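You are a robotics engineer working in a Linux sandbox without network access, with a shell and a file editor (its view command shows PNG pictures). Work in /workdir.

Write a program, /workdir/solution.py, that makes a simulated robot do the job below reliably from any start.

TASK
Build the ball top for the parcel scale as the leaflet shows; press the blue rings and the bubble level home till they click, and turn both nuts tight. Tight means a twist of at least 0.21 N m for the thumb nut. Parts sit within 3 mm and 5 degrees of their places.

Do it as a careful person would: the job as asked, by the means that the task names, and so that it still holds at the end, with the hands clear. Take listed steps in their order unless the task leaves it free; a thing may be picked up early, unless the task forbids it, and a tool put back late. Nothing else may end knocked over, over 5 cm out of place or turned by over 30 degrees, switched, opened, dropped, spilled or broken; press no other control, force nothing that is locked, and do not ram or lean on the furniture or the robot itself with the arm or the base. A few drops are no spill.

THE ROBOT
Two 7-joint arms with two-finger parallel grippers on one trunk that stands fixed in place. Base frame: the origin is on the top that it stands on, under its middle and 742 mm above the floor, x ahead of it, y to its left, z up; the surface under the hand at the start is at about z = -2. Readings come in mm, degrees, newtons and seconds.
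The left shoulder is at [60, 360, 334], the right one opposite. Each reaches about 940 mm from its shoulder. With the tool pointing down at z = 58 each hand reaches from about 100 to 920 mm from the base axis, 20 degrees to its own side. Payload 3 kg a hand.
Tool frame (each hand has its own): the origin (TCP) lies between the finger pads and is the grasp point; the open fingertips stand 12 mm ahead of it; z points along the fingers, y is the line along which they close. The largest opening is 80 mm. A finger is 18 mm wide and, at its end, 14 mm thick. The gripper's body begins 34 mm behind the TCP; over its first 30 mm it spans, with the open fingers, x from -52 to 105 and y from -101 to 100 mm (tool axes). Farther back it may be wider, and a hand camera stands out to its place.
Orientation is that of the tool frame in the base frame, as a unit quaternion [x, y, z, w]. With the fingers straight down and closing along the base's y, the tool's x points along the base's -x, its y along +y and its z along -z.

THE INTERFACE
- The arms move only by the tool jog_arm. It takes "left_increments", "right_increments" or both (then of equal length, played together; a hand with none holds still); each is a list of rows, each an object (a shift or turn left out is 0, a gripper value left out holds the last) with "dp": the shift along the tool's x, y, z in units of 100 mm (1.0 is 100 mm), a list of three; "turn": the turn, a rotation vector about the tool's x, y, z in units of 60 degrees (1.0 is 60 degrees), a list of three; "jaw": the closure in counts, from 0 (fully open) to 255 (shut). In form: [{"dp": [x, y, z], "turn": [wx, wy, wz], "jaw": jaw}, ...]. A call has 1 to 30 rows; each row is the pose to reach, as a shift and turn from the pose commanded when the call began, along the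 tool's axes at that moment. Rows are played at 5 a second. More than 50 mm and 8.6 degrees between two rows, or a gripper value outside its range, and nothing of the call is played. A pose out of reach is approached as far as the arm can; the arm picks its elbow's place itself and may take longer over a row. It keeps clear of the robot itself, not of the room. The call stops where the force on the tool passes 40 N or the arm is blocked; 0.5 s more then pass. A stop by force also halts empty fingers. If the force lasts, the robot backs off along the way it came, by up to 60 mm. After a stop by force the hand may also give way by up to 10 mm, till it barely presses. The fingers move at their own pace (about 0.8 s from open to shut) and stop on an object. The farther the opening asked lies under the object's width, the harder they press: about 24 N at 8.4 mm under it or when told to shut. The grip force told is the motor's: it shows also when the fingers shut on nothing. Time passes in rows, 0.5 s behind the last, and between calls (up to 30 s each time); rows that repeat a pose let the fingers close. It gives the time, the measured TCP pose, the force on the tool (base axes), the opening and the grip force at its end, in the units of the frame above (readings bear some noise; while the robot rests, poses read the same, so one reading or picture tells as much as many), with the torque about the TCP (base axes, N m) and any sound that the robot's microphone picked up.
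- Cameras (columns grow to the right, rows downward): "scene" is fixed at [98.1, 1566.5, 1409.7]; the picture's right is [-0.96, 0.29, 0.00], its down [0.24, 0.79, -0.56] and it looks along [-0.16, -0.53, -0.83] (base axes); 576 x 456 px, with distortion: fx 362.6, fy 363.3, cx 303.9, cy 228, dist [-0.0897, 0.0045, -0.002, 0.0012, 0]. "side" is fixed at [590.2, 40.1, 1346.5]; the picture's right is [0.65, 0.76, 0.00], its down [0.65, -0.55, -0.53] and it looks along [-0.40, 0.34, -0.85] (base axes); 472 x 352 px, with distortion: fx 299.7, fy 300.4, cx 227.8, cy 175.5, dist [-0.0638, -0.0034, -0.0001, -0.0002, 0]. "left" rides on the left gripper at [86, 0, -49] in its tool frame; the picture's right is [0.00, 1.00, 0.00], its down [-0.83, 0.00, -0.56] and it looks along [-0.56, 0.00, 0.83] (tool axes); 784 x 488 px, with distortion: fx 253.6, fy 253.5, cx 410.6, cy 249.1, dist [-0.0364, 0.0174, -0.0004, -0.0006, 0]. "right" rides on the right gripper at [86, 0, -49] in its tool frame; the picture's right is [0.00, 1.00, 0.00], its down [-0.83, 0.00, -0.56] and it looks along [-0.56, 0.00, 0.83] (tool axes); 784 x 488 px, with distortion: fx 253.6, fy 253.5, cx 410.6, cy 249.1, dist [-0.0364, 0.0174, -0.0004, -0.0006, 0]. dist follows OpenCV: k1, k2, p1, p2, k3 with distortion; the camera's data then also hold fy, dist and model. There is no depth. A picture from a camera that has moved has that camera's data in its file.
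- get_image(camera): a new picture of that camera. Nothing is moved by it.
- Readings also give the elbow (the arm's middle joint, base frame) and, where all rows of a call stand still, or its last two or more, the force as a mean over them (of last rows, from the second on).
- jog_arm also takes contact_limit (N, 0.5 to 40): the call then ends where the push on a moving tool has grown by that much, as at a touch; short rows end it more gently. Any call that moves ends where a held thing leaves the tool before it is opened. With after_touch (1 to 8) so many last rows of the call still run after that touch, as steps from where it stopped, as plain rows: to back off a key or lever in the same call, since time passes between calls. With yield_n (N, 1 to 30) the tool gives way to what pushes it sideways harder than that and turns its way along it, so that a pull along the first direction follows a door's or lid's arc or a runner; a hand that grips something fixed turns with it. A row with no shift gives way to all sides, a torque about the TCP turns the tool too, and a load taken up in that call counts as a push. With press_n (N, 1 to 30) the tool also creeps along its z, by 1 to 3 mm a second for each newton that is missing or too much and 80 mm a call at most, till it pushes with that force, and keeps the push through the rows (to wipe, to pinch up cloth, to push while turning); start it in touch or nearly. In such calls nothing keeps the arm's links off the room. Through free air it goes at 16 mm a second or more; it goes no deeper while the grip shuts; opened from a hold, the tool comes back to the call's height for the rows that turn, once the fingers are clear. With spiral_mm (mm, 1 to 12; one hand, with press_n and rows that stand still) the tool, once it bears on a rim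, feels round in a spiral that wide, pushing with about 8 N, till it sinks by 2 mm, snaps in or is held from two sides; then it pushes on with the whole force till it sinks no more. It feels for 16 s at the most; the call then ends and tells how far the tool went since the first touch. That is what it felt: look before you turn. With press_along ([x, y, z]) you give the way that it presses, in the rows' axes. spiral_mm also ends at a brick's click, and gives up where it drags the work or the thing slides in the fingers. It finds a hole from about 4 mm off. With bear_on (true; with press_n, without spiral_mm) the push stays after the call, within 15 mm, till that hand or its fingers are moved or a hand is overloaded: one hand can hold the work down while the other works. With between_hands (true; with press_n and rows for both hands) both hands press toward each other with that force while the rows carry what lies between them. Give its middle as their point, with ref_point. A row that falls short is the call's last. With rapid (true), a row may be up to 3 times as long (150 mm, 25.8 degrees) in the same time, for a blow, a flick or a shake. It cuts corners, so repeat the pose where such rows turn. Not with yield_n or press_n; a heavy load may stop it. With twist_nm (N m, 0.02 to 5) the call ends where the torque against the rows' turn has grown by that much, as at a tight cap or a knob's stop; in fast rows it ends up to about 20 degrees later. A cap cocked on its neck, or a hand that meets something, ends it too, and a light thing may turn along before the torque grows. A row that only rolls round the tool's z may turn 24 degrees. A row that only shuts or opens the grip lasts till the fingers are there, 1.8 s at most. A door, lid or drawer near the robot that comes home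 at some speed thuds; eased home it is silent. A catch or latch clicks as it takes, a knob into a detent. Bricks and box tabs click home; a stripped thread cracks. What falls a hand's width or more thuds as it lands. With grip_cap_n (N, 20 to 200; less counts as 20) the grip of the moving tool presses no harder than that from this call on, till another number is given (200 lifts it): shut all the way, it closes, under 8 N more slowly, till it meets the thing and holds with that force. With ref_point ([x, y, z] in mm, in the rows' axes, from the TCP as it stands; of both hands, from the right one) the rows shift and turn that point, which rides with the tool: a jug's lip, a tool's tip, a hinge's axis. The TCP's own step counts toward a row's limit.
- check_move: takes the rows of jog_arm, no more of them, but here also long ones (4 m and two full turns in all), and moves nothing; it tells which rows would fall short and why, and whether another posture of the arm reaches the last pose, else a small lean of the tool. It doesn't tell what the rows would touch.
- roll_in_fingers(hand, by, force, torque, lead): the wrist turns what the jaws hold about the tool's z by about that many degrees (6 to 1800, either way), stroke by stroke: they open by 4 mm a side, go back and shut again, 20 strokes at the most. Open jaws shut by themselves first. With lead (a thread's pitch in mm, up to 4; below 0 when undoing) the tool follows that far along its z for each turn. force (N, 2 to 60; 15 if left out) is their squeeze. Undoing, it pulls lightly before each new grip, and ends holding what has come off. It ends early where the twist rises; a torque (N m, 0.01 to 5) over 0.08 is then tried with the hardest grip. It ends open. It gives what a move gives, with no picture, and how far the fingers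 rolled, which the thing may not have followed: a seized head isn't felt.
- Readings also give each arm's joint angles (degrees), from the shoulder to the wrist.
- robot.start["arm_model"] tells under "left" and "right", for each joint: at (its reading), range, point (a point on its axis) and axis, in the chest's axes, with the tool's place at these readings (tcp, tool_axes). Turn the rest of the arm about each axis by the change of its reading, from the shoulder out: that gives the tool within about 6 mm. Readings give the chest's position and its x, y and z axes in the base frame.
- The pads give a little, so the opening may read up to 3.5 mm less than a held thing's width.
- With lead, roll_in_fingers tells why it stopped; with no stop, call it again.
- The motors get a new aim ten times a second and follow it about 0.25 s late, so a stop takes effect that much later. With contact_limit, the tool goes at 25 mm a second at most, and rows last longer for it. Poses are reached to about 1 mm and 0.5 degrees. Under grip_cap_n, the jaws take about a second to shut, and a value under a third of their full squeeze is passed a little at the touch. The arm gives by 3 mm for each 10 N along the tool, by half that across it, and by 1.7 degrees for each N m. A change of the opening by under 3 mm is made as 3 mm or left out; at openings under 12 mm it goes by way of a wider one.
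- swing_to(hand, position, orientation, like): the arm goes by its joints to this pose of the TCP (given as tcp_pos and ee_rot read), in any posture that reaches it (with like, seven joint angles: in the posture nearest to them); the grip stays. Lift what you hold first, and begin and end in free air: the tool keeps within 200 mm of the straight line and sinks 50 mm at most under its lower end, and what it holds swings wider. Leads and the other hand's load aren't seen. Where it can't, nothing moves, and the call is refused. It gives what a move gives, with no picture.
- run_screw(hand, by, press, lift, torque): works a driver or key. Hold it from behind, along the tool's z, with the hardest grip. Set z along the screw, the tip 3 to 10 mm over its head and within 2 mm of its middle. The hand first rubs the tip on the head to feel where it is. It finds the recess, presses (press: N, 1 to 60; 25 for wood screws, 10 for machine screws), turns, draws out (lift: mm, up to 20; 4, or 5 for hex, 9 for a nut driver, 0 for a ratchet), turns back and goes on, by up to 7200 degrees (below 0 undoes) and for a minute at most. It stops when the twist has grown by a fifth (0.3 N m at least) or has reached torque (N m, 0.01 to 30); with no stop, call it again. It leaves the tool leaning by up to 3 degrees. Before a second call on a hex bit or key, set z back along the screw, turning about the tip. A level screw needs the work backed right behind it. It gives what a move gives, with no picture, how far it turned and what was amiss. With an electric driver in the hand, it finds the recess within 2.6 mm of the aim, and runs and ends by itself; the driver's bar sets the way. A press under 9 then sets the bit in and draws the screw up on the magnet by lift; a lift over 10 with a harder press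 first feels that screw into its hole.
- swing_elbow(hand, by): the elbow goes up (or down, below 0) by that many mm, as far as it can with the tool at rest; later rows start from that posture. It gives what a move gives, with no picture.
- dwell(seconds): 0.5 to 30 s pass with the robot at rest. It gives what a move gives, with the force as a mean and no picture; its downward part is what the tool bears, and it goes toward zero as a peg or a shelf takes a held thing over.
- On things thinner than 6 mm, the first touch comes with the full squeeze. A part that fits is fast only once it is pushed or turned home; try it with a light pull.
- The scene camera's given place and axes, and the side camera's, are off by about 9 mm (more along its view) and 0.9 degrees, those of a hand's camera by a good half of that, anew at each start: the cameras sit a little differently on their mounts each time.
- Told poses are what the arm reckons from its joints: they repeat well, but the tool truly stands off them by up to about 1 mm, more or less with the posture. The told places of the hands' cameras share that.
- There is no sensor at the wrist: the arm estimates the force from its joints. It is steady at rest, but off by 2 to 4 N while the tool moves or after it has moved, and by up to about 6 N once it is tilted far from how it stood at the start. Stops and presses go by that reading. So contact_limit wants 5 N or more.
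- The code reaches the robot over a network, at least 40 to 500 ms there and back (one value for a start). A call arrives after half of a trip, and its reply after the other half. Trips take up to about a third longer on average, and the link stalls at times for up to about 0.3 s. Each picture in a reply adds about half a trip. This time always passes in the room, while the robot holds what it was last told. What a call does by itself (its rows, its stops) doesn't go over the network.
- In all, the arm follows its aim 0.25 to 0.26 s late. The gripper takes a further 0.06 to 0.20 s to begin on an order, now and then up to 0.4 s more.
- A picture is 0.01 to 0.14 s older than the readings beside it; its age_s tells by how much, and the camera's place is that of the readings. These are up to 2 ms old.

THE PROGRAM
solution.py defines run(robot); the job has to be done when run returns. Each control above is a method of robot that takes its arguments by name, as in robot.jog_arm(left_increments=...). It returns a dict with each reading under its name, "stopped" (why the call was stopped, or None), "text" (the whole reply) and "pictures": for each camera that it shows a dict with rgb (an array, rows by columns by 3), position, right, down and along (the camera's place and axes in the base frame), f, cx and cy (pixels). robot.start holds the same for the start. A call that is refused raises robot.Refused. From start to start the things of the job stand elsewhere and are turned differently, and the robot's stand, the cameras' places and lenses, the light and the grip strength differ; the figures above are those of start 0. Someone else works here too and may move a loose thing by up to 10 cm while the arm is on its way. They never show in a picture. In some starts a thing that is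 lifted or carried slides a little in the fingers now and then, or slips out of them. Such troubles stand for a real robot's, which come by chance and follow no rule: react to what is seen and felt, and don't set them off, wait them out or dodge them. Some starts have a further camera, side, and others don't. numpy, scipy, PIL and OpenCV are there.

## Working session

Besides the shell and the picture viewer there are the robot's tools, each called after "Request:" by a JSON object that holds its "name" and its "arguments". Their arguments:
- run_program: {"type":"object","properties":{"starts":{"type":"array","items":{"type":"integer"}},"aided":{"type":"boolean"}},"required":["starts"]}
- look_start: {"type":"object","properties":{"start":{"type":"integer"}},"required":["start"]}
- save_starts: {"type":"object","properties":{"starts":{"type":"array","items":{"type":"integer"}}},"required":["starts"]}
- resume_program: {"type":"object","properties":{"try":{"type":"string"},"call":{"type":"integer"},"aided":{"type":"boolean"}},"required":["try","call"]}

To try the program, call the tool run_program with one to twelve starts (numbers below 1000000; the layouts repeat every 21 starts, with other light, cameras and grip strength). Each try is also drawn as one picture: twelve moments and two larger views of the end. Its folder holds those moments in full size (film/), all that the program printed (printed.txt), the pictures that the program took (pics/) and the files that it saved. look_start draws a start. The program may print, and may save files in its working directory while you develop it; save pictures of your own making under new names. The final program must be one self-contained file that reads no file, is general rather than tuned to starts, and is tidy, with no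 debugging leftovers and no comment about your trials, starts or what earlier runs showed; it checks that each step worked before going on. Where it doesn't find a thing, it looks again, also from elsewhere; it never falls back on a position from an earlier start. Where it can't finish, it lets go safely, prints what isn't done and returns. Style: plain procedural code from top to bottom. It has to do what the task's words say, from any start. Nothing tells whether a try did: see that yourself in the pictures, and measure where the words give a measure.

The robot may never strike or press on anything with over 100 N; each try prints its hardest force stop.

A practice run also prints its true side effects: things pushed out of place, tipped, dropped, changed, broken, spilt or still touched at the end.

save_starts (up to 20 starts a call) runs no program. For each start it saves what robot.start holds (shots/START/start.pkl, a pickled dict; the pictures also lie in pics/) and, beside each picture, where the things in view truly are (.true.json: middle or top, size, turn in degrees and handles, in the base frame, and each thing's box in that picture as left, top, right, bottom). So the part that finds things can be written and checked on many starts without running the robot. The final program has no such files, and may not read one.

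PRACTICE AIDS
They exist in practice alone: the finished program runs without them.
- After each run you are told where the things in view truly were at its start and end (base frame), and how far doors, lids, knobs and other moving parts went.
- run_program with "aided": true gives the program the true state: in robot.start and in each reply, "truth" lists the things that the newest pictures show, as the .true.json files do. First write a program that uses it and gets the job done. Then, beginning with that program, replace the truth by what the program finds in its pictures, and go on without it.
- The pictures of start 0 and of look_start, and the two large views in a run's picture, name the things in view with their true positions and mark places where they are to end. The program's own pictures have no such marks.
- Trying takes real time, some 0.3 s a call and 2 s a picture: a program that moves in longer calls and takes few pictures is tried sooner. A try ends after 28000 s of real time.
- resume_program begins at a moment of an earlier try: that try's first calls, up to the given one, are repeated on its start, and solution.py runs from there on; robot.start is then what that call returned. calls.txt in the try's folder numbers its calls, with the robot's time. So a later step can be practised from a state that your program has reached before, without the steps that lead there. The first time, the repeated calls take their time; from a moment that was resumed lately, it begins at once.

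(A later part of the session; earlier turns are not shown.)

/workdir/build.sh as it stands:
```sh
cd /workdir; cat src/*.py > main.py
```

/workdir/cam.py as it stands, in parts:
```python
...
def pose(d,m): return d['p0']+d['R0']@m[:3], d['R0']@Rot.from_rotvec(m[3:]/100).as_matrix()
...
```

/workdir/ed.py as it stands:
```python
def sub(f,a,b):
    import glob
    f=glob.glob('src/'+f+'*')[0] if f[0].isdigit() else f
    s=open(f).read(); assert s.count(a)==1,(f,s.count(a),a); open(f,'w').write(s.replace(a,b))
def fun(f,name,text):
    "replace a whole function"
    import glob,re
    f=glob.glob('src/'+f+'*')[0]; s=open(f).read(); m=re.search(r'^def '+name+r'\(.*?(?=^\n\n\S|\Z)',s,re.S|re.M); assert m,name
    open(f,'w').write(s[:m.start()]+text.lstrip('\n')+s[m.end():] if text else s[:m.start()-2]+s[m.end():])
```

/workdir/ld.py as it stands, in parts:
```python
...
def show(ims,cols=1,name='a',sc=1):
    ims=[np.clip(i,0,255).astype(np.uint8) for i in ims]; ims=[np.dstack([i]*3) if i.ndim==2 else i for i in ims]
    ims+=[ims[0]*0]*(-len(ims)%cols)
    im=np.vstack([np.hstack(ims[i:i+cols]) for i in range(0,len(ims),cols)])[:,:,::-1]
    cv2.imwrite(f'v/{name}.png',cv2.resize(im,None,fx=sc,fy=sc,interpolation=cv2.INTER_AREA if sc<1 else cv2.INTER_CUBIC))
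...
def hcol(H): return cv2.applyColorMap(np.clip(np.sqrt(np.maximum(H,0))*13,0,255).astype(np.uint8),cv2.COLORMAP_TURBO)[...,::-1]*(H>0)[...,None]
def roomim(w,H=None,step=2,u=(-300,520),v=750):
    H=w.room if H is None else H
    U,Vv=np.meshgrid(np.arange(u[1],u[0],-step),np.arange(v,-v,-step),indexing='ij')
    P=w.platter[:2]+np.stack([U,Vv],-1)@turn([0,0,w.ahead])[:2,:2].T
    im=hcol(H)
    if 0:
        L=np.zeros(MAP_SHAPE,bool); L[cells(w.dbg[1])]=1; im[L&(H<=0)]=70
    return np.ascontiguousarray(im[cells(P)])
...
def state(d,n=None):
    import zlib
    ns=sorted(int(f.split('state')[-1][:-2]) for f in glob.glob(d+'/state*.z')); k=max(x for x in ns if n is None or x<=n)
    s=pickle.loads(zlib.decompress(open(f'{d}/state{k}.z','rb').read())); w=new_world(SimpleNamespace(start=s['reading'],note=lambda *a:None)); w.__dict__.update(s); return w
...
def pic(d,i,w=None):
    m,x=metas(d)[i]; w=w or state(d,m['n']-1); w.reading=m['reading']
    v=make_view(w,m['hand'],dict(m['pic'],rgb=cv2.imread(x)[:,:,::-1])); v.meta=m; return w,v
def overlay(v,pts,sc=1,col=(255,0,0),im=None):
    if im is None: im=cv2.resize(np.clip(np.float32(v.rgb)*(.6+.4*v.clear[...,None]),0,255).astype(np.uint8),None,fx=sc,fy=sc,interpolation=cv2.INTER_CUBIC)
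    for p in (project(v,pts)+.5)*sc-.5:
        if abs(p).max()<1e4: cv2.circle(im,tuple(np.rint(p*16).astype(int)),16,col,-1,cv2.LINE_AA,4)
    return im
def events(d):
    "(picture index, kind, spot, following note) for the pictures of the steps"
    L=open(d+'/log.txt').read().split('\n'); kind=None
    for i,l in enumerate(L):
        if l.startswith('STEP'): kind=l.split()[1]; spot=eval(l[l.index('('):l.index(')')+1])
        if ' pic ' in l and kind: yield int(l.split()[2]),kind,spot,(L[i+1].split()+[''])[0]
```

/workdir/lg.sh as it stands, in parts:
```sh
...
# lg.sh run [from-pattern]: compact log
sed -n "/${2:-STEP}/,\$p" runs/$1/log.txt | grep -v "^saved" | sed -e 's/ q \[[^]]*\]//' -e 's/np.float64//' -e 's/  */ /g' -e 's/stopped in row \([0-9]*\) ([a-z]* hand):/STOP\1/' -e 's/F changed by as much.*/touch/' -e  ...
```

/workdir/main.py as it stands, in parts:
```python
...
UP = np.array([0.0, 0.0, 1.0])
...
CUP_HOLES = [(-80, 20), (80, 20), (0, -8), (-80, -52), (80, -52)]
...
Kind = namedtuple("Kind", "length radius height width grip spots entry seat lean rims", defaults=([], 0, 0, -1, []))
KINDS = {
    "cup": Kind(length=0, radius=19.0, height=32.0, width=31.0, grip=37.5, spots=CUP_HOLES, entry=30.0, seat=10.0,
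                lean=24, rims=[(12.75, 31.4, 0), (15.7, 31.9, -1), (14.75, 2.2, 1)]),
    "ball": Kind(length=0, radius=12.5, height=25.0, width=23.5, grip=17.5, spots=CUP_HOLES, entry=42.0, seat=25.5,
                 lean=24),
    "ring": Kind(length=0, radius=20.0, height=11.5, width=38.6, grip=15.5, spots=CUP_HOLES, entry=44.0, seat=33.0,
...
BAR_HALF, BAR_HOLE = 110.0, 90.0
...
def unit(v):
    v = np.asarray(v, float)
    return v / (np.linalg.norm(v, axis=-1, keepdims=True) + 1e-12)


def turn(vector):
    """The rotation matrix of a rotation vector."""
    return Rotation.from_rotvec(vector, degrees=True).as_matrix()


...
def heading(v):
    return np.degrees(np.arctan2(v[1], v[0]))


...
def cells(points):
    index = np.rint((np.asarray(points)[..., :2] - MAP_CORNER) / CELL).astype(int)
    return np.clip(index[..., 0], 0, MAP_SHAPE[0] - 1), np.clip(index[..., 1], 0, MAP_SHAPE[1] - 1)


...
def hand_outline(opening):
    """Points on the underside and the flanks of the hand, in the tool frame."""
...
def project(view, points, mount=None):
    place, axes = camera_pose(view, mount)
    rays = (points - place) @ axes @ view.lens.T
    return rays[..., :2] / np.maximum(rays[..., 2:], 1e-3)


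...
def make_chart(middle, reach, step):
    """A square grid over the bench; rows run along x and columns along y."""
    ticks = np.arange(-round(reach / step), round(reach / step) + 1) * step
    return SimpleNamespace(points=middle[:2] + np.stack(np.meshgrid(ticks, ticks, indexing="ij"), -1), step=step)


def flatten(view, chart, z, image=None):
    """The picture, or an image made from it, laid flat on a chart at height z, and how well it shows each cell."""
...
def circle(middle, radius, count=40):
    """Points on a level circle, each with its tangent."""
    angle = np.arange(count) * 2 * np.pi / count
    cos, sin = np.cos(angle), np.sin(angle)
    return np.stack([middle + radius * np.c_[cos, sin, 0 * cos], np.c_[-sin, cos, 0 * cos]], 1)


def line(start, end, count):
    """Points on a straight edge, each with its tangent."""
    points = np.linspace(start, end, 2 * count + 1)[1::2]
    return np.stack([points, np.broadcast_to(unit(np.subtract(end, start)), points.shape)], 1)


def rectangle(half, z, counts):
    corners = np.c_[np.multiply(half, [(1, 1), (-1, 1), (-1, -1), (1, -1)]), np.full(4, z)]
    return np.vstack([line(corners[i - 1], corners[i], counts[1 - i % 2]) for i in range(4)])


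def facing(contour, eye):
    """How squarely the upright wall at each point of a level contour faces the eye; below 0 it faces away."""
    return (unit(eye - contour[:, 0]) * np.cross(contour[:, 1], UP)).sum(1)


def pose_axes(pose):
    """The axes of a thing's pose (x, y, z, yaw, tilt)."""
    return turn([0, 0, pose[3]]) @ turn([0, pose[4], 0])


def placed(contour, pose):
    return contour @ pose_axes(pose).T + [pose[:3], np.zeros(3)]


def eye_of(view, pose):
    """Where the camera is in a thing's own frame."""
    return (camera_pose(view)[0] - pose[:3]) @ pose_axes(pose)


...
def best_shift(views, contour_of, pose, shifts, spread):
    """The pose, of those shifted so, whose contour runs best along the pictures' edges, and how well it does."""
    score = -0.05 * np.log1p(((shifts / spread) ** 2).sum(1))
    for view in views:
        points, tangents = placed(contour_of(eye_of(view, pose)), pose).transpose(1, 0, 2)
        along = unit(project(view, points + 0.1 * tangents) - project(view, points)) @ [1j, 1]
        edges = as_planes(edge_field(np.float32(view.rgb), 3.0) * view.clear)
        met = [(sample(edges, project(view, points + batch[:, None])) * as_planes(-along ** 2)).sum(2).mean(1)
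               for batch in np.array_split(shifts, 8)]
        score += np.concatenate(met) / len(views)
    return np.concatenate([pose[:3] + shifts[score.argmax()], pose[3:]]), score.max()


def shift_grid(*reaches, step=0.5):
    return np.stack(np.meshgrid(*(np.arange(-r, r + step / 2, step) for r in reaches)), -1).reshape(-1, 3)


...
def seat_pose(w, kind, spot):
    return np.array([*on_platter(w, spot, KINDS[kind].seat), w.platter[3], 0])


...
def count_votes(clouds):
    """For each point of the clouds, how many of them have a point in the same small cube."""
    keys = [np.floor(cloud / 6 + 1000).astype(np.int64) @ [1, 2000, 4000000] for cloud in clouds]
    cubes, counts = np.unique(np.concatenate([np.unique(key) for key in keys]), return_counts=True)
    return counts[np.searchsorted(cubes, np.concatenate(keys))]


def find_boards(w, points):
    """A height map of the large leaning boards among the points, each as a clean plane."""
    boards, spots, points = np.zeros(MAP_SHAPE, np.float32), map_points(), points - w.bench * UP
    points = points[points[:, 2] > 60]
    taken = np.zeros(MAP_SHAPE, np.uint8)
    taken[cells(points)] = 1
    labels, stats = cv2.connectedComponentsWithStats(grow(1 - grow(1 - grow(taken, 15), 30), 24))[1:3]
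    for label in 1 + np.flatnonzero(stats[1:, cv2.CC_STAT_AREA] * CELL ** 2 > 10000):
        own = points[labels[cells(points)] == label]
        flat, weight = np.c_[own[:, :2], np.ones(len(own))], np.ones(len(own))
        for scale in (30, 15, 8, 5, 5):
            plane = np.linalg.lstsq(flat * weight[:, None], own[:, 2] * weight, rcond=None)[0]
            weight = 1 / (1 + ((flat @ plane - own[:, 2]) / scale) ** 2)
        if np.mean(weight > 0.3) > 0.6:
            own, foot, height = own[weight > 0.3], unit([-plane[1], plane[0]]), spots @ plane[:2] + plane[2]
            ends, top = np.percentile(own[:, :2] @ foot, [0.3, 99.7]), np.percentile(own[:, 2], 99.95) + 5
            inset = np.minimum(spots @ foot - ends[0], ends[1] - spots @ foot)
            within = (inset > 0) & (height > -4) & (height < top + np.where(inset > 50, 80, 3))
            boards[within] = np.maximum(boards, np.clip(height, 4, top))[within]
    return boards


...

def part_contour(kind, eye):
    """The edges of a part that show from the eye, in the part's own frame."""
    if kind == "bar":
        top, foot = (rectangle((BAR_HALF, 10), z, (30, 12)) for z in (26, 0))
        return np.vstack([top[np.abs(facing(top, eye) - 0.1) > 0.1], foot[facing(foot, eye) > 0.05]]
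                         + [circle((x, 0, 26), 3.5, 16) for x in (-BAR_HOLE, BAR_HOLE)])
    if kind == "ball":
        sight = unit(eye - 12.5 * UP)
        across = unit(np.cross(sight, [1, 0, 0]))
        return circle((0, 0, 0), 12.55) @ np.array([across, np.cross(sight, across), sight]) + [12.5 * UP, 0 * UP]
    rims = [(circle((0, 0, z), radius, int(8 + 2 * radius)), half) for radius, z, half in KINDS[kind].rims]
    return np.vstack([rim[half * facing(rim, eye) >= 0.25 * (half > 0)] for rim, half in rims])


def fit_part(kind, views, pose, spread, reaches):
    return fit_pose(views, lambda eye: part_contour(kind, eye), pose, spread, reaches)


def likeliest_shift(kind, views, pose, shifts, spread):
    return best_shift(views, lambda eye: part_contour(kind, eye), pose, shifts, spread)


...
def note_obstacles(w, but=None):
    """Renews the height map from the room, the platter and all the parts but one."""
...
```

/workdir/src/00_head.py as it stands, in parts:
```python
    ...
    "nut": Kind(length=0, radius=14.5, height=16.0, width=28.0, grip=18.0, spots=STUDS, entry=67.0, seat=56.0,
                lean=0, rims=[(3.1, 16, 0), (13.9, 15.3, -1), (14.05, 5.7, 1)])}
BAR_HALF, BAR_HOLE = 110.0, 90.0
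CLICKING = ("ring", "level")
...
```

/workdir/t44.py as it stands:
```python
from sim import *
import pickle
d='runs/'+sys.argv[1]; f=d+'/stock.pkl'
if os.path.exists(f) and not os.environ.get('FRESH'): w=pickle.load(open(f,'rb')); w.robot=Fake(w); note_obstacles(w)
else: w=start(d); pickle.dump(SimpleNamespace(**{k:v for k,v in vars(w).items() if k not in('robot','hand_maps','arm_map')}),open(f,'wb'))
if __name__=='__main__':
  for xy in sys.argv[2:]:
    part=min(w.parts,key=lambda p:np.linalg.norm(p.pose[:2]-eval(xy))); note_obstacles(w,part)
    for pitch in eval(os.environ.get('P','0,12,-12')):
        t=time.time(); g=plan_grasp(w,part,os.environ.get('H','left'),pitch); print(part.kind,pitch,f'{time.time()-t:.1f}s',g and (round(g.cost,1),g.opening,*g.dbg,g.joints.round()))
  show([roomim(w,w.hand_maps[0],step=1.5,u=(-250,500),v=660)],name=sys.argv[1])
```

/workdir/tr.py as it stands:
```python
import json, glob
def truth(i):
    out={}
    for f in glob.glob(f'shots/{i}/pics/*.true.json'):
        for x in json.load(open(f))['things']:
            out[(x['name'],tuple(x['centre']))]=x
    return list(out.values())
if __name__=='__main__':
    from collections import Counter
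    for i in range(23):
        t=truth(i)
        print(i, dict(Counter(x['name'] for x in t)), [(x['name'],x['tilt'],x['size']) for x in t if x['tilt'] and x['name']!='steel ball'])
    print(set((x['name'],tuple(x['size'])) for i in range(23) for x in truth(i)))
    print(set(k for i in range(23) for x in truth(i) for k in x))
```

View /workdir/v/014_start9.png

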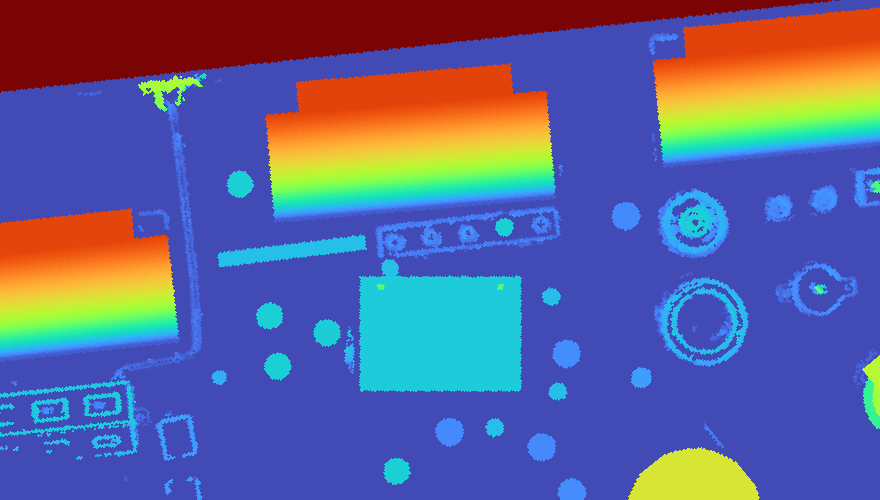

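```bash
cd /workdir && python - <<'E'
from ed import *
sub('55','np.percentile(own[:, 2], 99.95) + 5','np.percentile(own[:, 2], 99.95)')
sub('55','(height < top + np.where(inset > 50, 80, 3))','(height < top + 80 * (inset > 50))')
sub('55','np.clip(height, 4, top))','np.clip(height, 4, top + 5))')
sub('t44.py',"show([roomim(w,w.hand_maps[0],step=1.5,u=(-250,500),v=660)],name=sys.argv[1])","""ch=make_chart(part.pose,150,.75); im=np.ascontiguousarray(hcol(w.hand_maps[0]-2.5)[cells(ch.points)])
  for p in (G.place+hand_outline(G.opening)@G.axes.T if G else ()): cv2.circle(im,tuple(((p[:2]-ch.points[0,0])/.75).astype(int)[::-1].tolist()),1,(255,255,255))
  show([im[::-1,::-1]],name=sys.argv[1])""")
sub('t44.py',"; note_obstacles(w,part)\n","; note_obstacles(w,part); G=None\n")
sub('t44.py',"pitch); print(","pitch); G=G or g; print(")
E
sh build.sh; rm runs/*/world.pkl runs/*/stock.pkl; (python t44.py 014_start5 643,43 & P=0,-12,24,36,46,56,-24,-33 python t44.py 014_start9 875,578 627,100; wait) | sed 's/np.int64//g;s/np.float64//g;s/array//g' | grep -v "high\|all"; python -c "
import cv2,numpy as np; cv2.imwrite('v/a.png',np.hstack([cv2.imread(f'v/014_start{k}.png') for k in (5,9)]))"
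```

```text
ring 0 0.5s ((17.1), 80, ([ 0, 13,  2,  0, -2]), 127, [(3), (2)], ([  0.,   0., 280.]), ([  15.,   22.,   17.,   95.,   -7.,   64., -198.]))
ring 12 0.3s None
ring -12 0.1s None
cup 0 0.1s None
cup -12 0.1s None
cup 24 0.1s None
cup 36 0.9s ((17.0), 50.0, ([ 3,  1,  2,  0, -3]), 176, [(1), (2)], ([  0.,   0., 280.]), ([-22.,  55.,   1.,  43.,  34.,  68., 106.]))
cup 46 1.0s ((11.0), 44.0, ([ 0,  0,  2, -3,  1]), 170, [(2), (3)], ([  0.,   0., 160.]), ([-30.,  61.,  17.,  55.,  36.,  53.,  87.]))
cup 56 0.9s ((11.1), 44.0, ([0, 0, 0, 0, 3]), 182, [(2), (2)], ([ 0.,  0., 80.]), ([-34.,  66.,  23.,  61.,  50.,  39.,  78.]))
cup -24 0.1s None
cup -33 0.6s ((17.6), 44.0, ([-1,  0,  3,  0, -3]), 356, [(2), (1)], ([  0.,   0., 160.]), ([-28.,  61.,  16.,  51.,  19.,  55., -74.]))
nut 0 0.8s ((14.4), 41.0, ([ 0,  1,  0,  4, -4]), 65, [(2), (1)], ([ 0.,  0., 80.]), ([ 28.,  33.,  -3., 108.,  -2.,  42.,  53.]))
nut -12 1.1s ((13.4), 41.0, ([0, 2, 0, 0, 0]), 58, [(3), (1)], ([  0.,   0., 280.]), ([ 27.,  11.,  -0., 113., -11.,  49.,  53.]))
nut 24 0.6s None
nut 36 1.7s None
nut 46 1.2s None
nut 56 0.1s None
nut -24 0.2s ((16.6), 80, ([ 0, 19,  0, -2,  3]), 62, [(2), (2)], ([  0.,   0., 160.]), ([ 70.,  25., -44., 127.,  -3.,  19.,  56.]))
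nut -33 0.1s None
```

View /workdir/v/a.png

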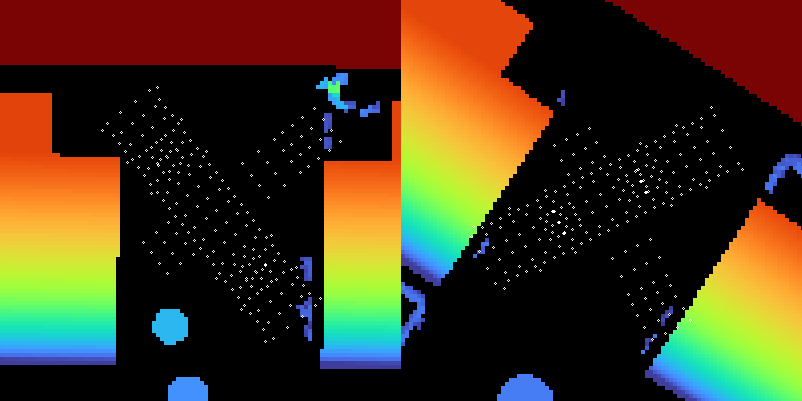

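```bash
cd /workdir && grep -A0 "looked\|seen again\|^STEP" runs/029_start15/log.txt | sed -n '5,22p' | sed 's/np.float64//g' | cut -c1-230; python - <<'E'
from ed import *
sub('60','''def part_contour(kind, eye):
    """The edges of a part that show from the eye, in the part's own frame."""
    if kind == "bar":
        top, foot = (rectangle((BAR_HALF, 10), z, (30, 12)) for z in (26, 0))
        return np.vstack([top[np.abs(facing(top, eye) - 0.1) > 0.1], foot[facing(foot, eye) > 0.05]]
                         + [circle((x, 0, 26), 3.5, 16) for x in (-BAR_HOLE, BAR_HOLE)])
''','''def cup_contour(eye):
    """The edges and flanks of a cup that show from any side, in its own frame."""
    pieces = [circle((0, 0, z), radius) for radius, z in ((15, 0), (19, 20), (19, 23), (16, 32), (12.75, 32))]
    for radius, bottom, top in CUP_STEPS:
        graze = np.degrees(np.arccos(radius / max(np.hypot(*eye[:2]), radius)))
        for flank in turn(np.outer([heading(eye) - graze, heading(eye) + graze], UP))[..., 0] * radius:
            pieces.append(line(flank + bottom * UP, flank + top * UP, (top - bottom) // 2))
    contour = np.vstack(pieces)
    x, y, z = (contour[:, :1] + unit(eye - contour[:, :1]) * np.arange(1, 30)[:, None]).T
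    hidden = [(np.hypot(x, y) < radius - 0.1) & (z > bottom) & (z < top) for radius, bottom, top in CUP_STEPS]
    return contour[~np.any(hidden, (0, 1))]


def part_contour(kind, eye):
    """The edges of a part that show from the eye, in the part's own frame."""
    if kind == "fallen cup":
        return placed(cup_contour((eye - FALLEN_CUP[:3]) @ pose_axes(FALLEN_CUP)), FALLEN_CUP)
    if KINDS[kind].length:
        top, foot = (rectangle((BAR_HALF, KINDS[kind].radius), z, (30, 12)) for z in (KINDS[kind].height, 0))
        return np.vstack([top[np.abs(facing(top, eye) - 0.1) > 0.1], foot[facing(foot, eye) > 0.05]]
                         + [circle((x, 0, 26), 3.5, 16) for x in (-BAR_HOLE, BAR_HOLE) if kind == "bar"])
''')
sub('00','''(14.05, 5.7, 1)])}
''','''(14.05, 5.7, 1)]),
    "fallen cup": Kind(length=26.0, radius=19.0, height=38.0, width=37.0, grip=17.0),
    "fallen bar": Kind(length=220.0, radius=13.0, height=20.0, width=25.6, grip=17.0)}
# The cup as a stack of cylinders (radius, bottom, top), and its pose when it lies with its mouth toward x.
CUP_STEPS, FALLEN_CUP = [(15, 0, 20), (19, 20, 23), (16, 23, 32)], np.array([-23.4, 0, 14.0, 0, 77])
''')
E
sh build.sh; cat > t45.py <<'E'
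from ld import *
d='runs/029_start15'; V=[pic(d,i)[1] for i in range(41,46)]; w=pic(d,41)[0]; t=time.time()
R=[likeliest_shift('fallen cup',V,np.array([665,590,w.bench,y,0.]),shift_grid(14,14,0,step=1),30) for y in range(0,360,15)]
print(time.time()-t,[(int(p[3]),round(float(s),2)) for p,s in R]); p=max(R,key=lambda r:r[1])[0]; print(p,fit_part('fallen cup',V,p,(2,2,1,10,.01),(2,2)))
print('upright',likeliest_shift('cup',V,p,shift_grid(14,14,0,step=1),30))
for q in w.parts:
    if np.linalg.norm(q.pose[:2]-p[:2])<200: print(q.kind,q.pose[:2].round(),[round(float(max(likeliest_shift(k,V,np.array([*q.pose[:3],y+q.pose[3],0.]),shift_grid(8,8,0,step=1),30)[1] for y in (range(0,360,30) if 'fa' in k else [0]))),2) for k in (q.kind,'cup','fallen cup')])
ims=[]
for v in V:
    c=(project(v,p[:3]+19*UP)*5).astype(int); ims.append(overlay(v,placed(part_contour('fallen cup',eye_of(v,p)),p)[:,0],5)[c[1]-140:c[1]+140,c[0]-140:c[0]+140])
show(ims,5)
E
python t45.py
```

```text
   looked about 5 [('bar', 728.0, 573.0, 0.86), ('level', 497.0, 657.0, 1.0), ('cup', 654.0, 563.0, 0.94), ('cup', 635.0, 605.0, 0.87), ('cup', 451.0, 817.0, 0.85), ('cup', 580.0, 688.0, 0.81), ('ball', 690.0, 640.0, 0.99)]
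STEP cup (-80, 20) [653.7 563.4  -6.9] left 0.3 True 50.0 pitch 0
--
   seen again cup 0.94 0.81 [-0.3 -0.9  0.1]
--
STEP cup (80, 20) [634.7 604.8  -6.9] left 0.2 True 50.0 pitch 0
--
   seen again cup 0.96 0.73 [-0.4 -0.2  0. ]
--
   looked about 5 [('bar', 728.0, 573.0, 0.76), ('level', 497.0, 657.0, 1.0), ('cup', 580.0, 688.0, 0.86), ('cup', 632.0, 404.0, 0.46), ('ball', 690.0, 638.0, 0.98)]
STEP cup (80, 20) [579.8 687.8  -7. ] left 0.1 True 50.0 pitch 0
--
   seen again cup 0.77 0.71 [0.  0.3 0. ]
--
STEP cup (0, -8) [451.1 817.   -7. ] left 0.3 True 50.0 pitch 0
--
   seen again cup 0.89 0.73 [-0.6  0.6  0. ]
--
3.6356189250946045 [(0, 0.09), (15, 0.09), (30, 0.14), (45, 0.17), (60, 0.2), (75, 0.24), (90, 0.17), (105, 0.13), (120, 0.11), (135, 0.09), (150, 0.07), (165, 0.05), (180, 0.1), (195, 0.15), (210, 0.18), (225, 0.2), (240, 0.23), (255, 0.19), (270, 0.17), (285, 0.12), (300, 0.07), (315, 0.07), (330, 0.24), (345, 0.14)]
[672.   586.    -6.92 330.     0.  ] (array([672.1 , 586.44,  -6.9 , 334.33,   0.  ]), np.float64(0.6946666666666667))
upright (array([659.  , 598.  ,  -6.92, 330.  ,   0.  ]), np.float64(0.13553498452885204))
bar [728. 573.] [0.89, 0.14, 0.16]
level [497. 657.] [0.84, 0.24, 0.16]
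cup [635. 605.] [-0.0, -0.0, 0.07]
cup [580. 688.] [0.67, 0.67, 0.24]
ball [690. 640.] [0.41, 0.19, 0.15]
```

View /workdir/v/a.png

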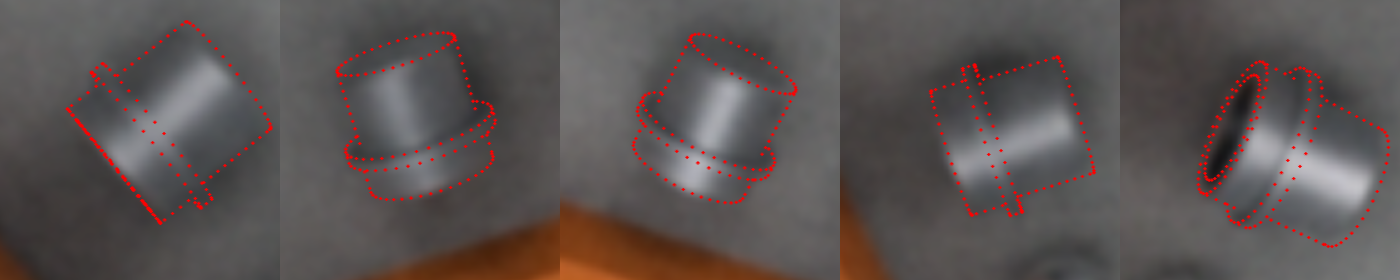

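```bash
cd /workdir && python - <<'E'
from ed import *
sub('60','turn(np.outer([heading(eye) - graze, heading(eye) + graze], UP))','turn(np.outer(heading(eye) + np.array([-graze, -30, -10, 10, 30, graze]), UP))')
E
sh build.sh; python t45.py; sed -i 's/edge_field(np.float32(view.rgb), 3.0)/edge_field(np.float32(view.rgb), 1.5)/' main.py; python t45.py; sh build.sh
```

```text
3.9479522705078125 [(0, 0.13), (15, 0.08), (30, 0.04), (45, 0.03), (60, 0.03), (75, 0.07), (90, 0.06), (105, 0.07), (120, 0.09), (135, 0.12), (150, 0.14), (165, 0.13), (180, 0.12), (195, 0.1), (210, 0.09), (225, 0.09), (240, 0.12), (255, 0.09), (270, 0.06), (285, 0.07), (300, 0.09), (315, 0.14), (330, 0.31), (345, 0.21)]
[672.   586.    -6.92 330.     0.  ] (array([672.08, 586.38,  -6.92, 334.29,   0.  ]), np.float64(0.5948275862068966))
upright (array([659.  , 598.  ,  -6.92, 330.  ,   0.  ]), np.float64(0.13553498452885204))
bar [728. 573.] [0.89, 0.14, 0.07]
level [497. 657.] [0.84, 0.24, 0.1]
cup [635. 605.] [-0.0, -0.0, 0.09]
cup [580. 688.] [0.67, 0.67, 0.15]
ball [690. 640.] [0.41, 0.19, 0.11]
4.013550043106079 [(0, 0.16), (15, 0.1), (30, 0.06), (45, 0.05), (60, 0.04), (75, 0.08), (90, 0.07), (105, 0.08), (120, 0.12), (135, 0.17), (150, 0.19), (165, 0.18), (180, 0.15), (195, 0.13), (210, 0.12), (225, 0.1), (240, 0.12), (255, 0.1), (270, 0.08), (285, 0.1), (300, 0.11), (315, 0.16), (330, 0.36), (345, 0.24)]
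[672.   586.    -6.92 330.     0.  ] (array([672.08, 586.38,  -6.92, 334.29,   0.  ]), np.float64(0.5948275862068966))
upright (array([659.  , 598.  ,  -6.92, 330.  ,   0.  ]), np.float64(0.18638630956767255))
bar [728. 573.] [0.94, 0.17, 0.1]
level [497. 657.] [0.86, 0.3, 0.12]
cup [635. 605.] [-0.0, -0.0, 0.12]
cup [580. 688.] [0.73, 0.73, 0.19]
ball [690. 640.] [0.53, 0.26, 0.15]
```

```bash
cd /workdir && cat > t46.py <<'E'
from ld import *
ims=[]; S=[]
for d in sorted(glob.glob('runs/02[589]_*')):
    if not glob.glob(d+'/state*.z'): continue
    w=state(d,min(int(f.split('state')[-1][:-2]) for f in glob.glob(d+'/state*.z')))
    print(d[5:],{k:round(float(min([p.score for p in w.parts if p.kind==k],default=0)),2) for k in list(KINDS)[:6]})
    E=[e for e in events(d) if e[1]=='ball' and e[3]=='platter']
    for i,kind,spot,_ in E[:1]:
        w,v=pic(d,i)
        for s in (spot,CUP_HOLES[2]):
            p=seat_pose(w,'ball',s); ims.append(flatten(v,make_chart(p,24,.4),w.bench+42)[0]*1.2)
show(ims,10)
E
python t46.py
```

```text
025_start12 {'cup': 0.81, 'ball': 0.98, 'ring': 0.86, 'level': 1.0, 'bar': 0.82, 'nut': 0.81}
025_start13 {'cup': 0.79, 'ball': 0.92, 'ring': 0.88, 'level': 1.0, 'bar': 0.78, 'nut': 0.8}
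025_start3 {'cup': 0.73, 'ball': 0.98, 'ring': 0.83, 'level': 1.0, 'bar': 0.83, 'nut': 0.77}
025_start8 {'cup': 0.78, 'ball': 0.81, 'ring': 0.86, 'level': 1.0, 'bar': 0.81, 'nut': 0.79}
028_start1 {'cup': 0.73, 'ball': 0.98, 'ring': 0.84, 'level': 1.0, 'bar': 0.87, 'nut': 0.79}
028_start11 {'cup': 0.75, 'ball': 0.97, 'ring': 0.84, 'level': 1.0, 'bar': 0.85, 'nut': 0.75}
028_start14 {'cup': 0.75, 'ball': 0.87, 'ring': 0.87, 'level': 1.0, 'bar': 0.78, 'nut': 0.79}
028_start17 {'cup': 0.74, 'ball': 0.87, 'ring': 0.87, 'level': 1.0, 'bar': 0.86, 'nut': 0.77}
028_start2 {'cup': 0.81, 'ball': 0.91, 'ring': 0.87, 'level': 1.0, 'bar': 0.86, 'nut': 0.78}
029_start0 {'cup': 0.8, 'ball': 0.98, 'ring': 0.85, 'level': 1.0, 'bar': 0.84, 'nut': 0.81}
029_start10 {'cup': 0.76, 'ball': 0.91, 'ring': 0.88, 'level': 1.0, 'bar': 0.81, 'nut': 0.81}
029_start15 {'cup': 0.81, 'ball': 0.98, 'ring': 0.81, 'level': 1.0, 'bar': 0.86, 'nut': 0.78}
029_start16 {'cup': 0.78, 'ball': 0.85, 'ring': 0.87, 'level': 1.0, 'bar': 0.89, 'nut': 0.82}
029_start4 {'cup': 0.74, 'ball': 0.98, 'ring': 0.85, 'level': 1.0, 'bar': 0.82, 'nut': 0.76}
029_start7 {'cup': 0.74, 'ball': 0.98, 'ring': 0.87, 'level': 1.0, 'bar': 0.83, 'nut': 0.8}
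```

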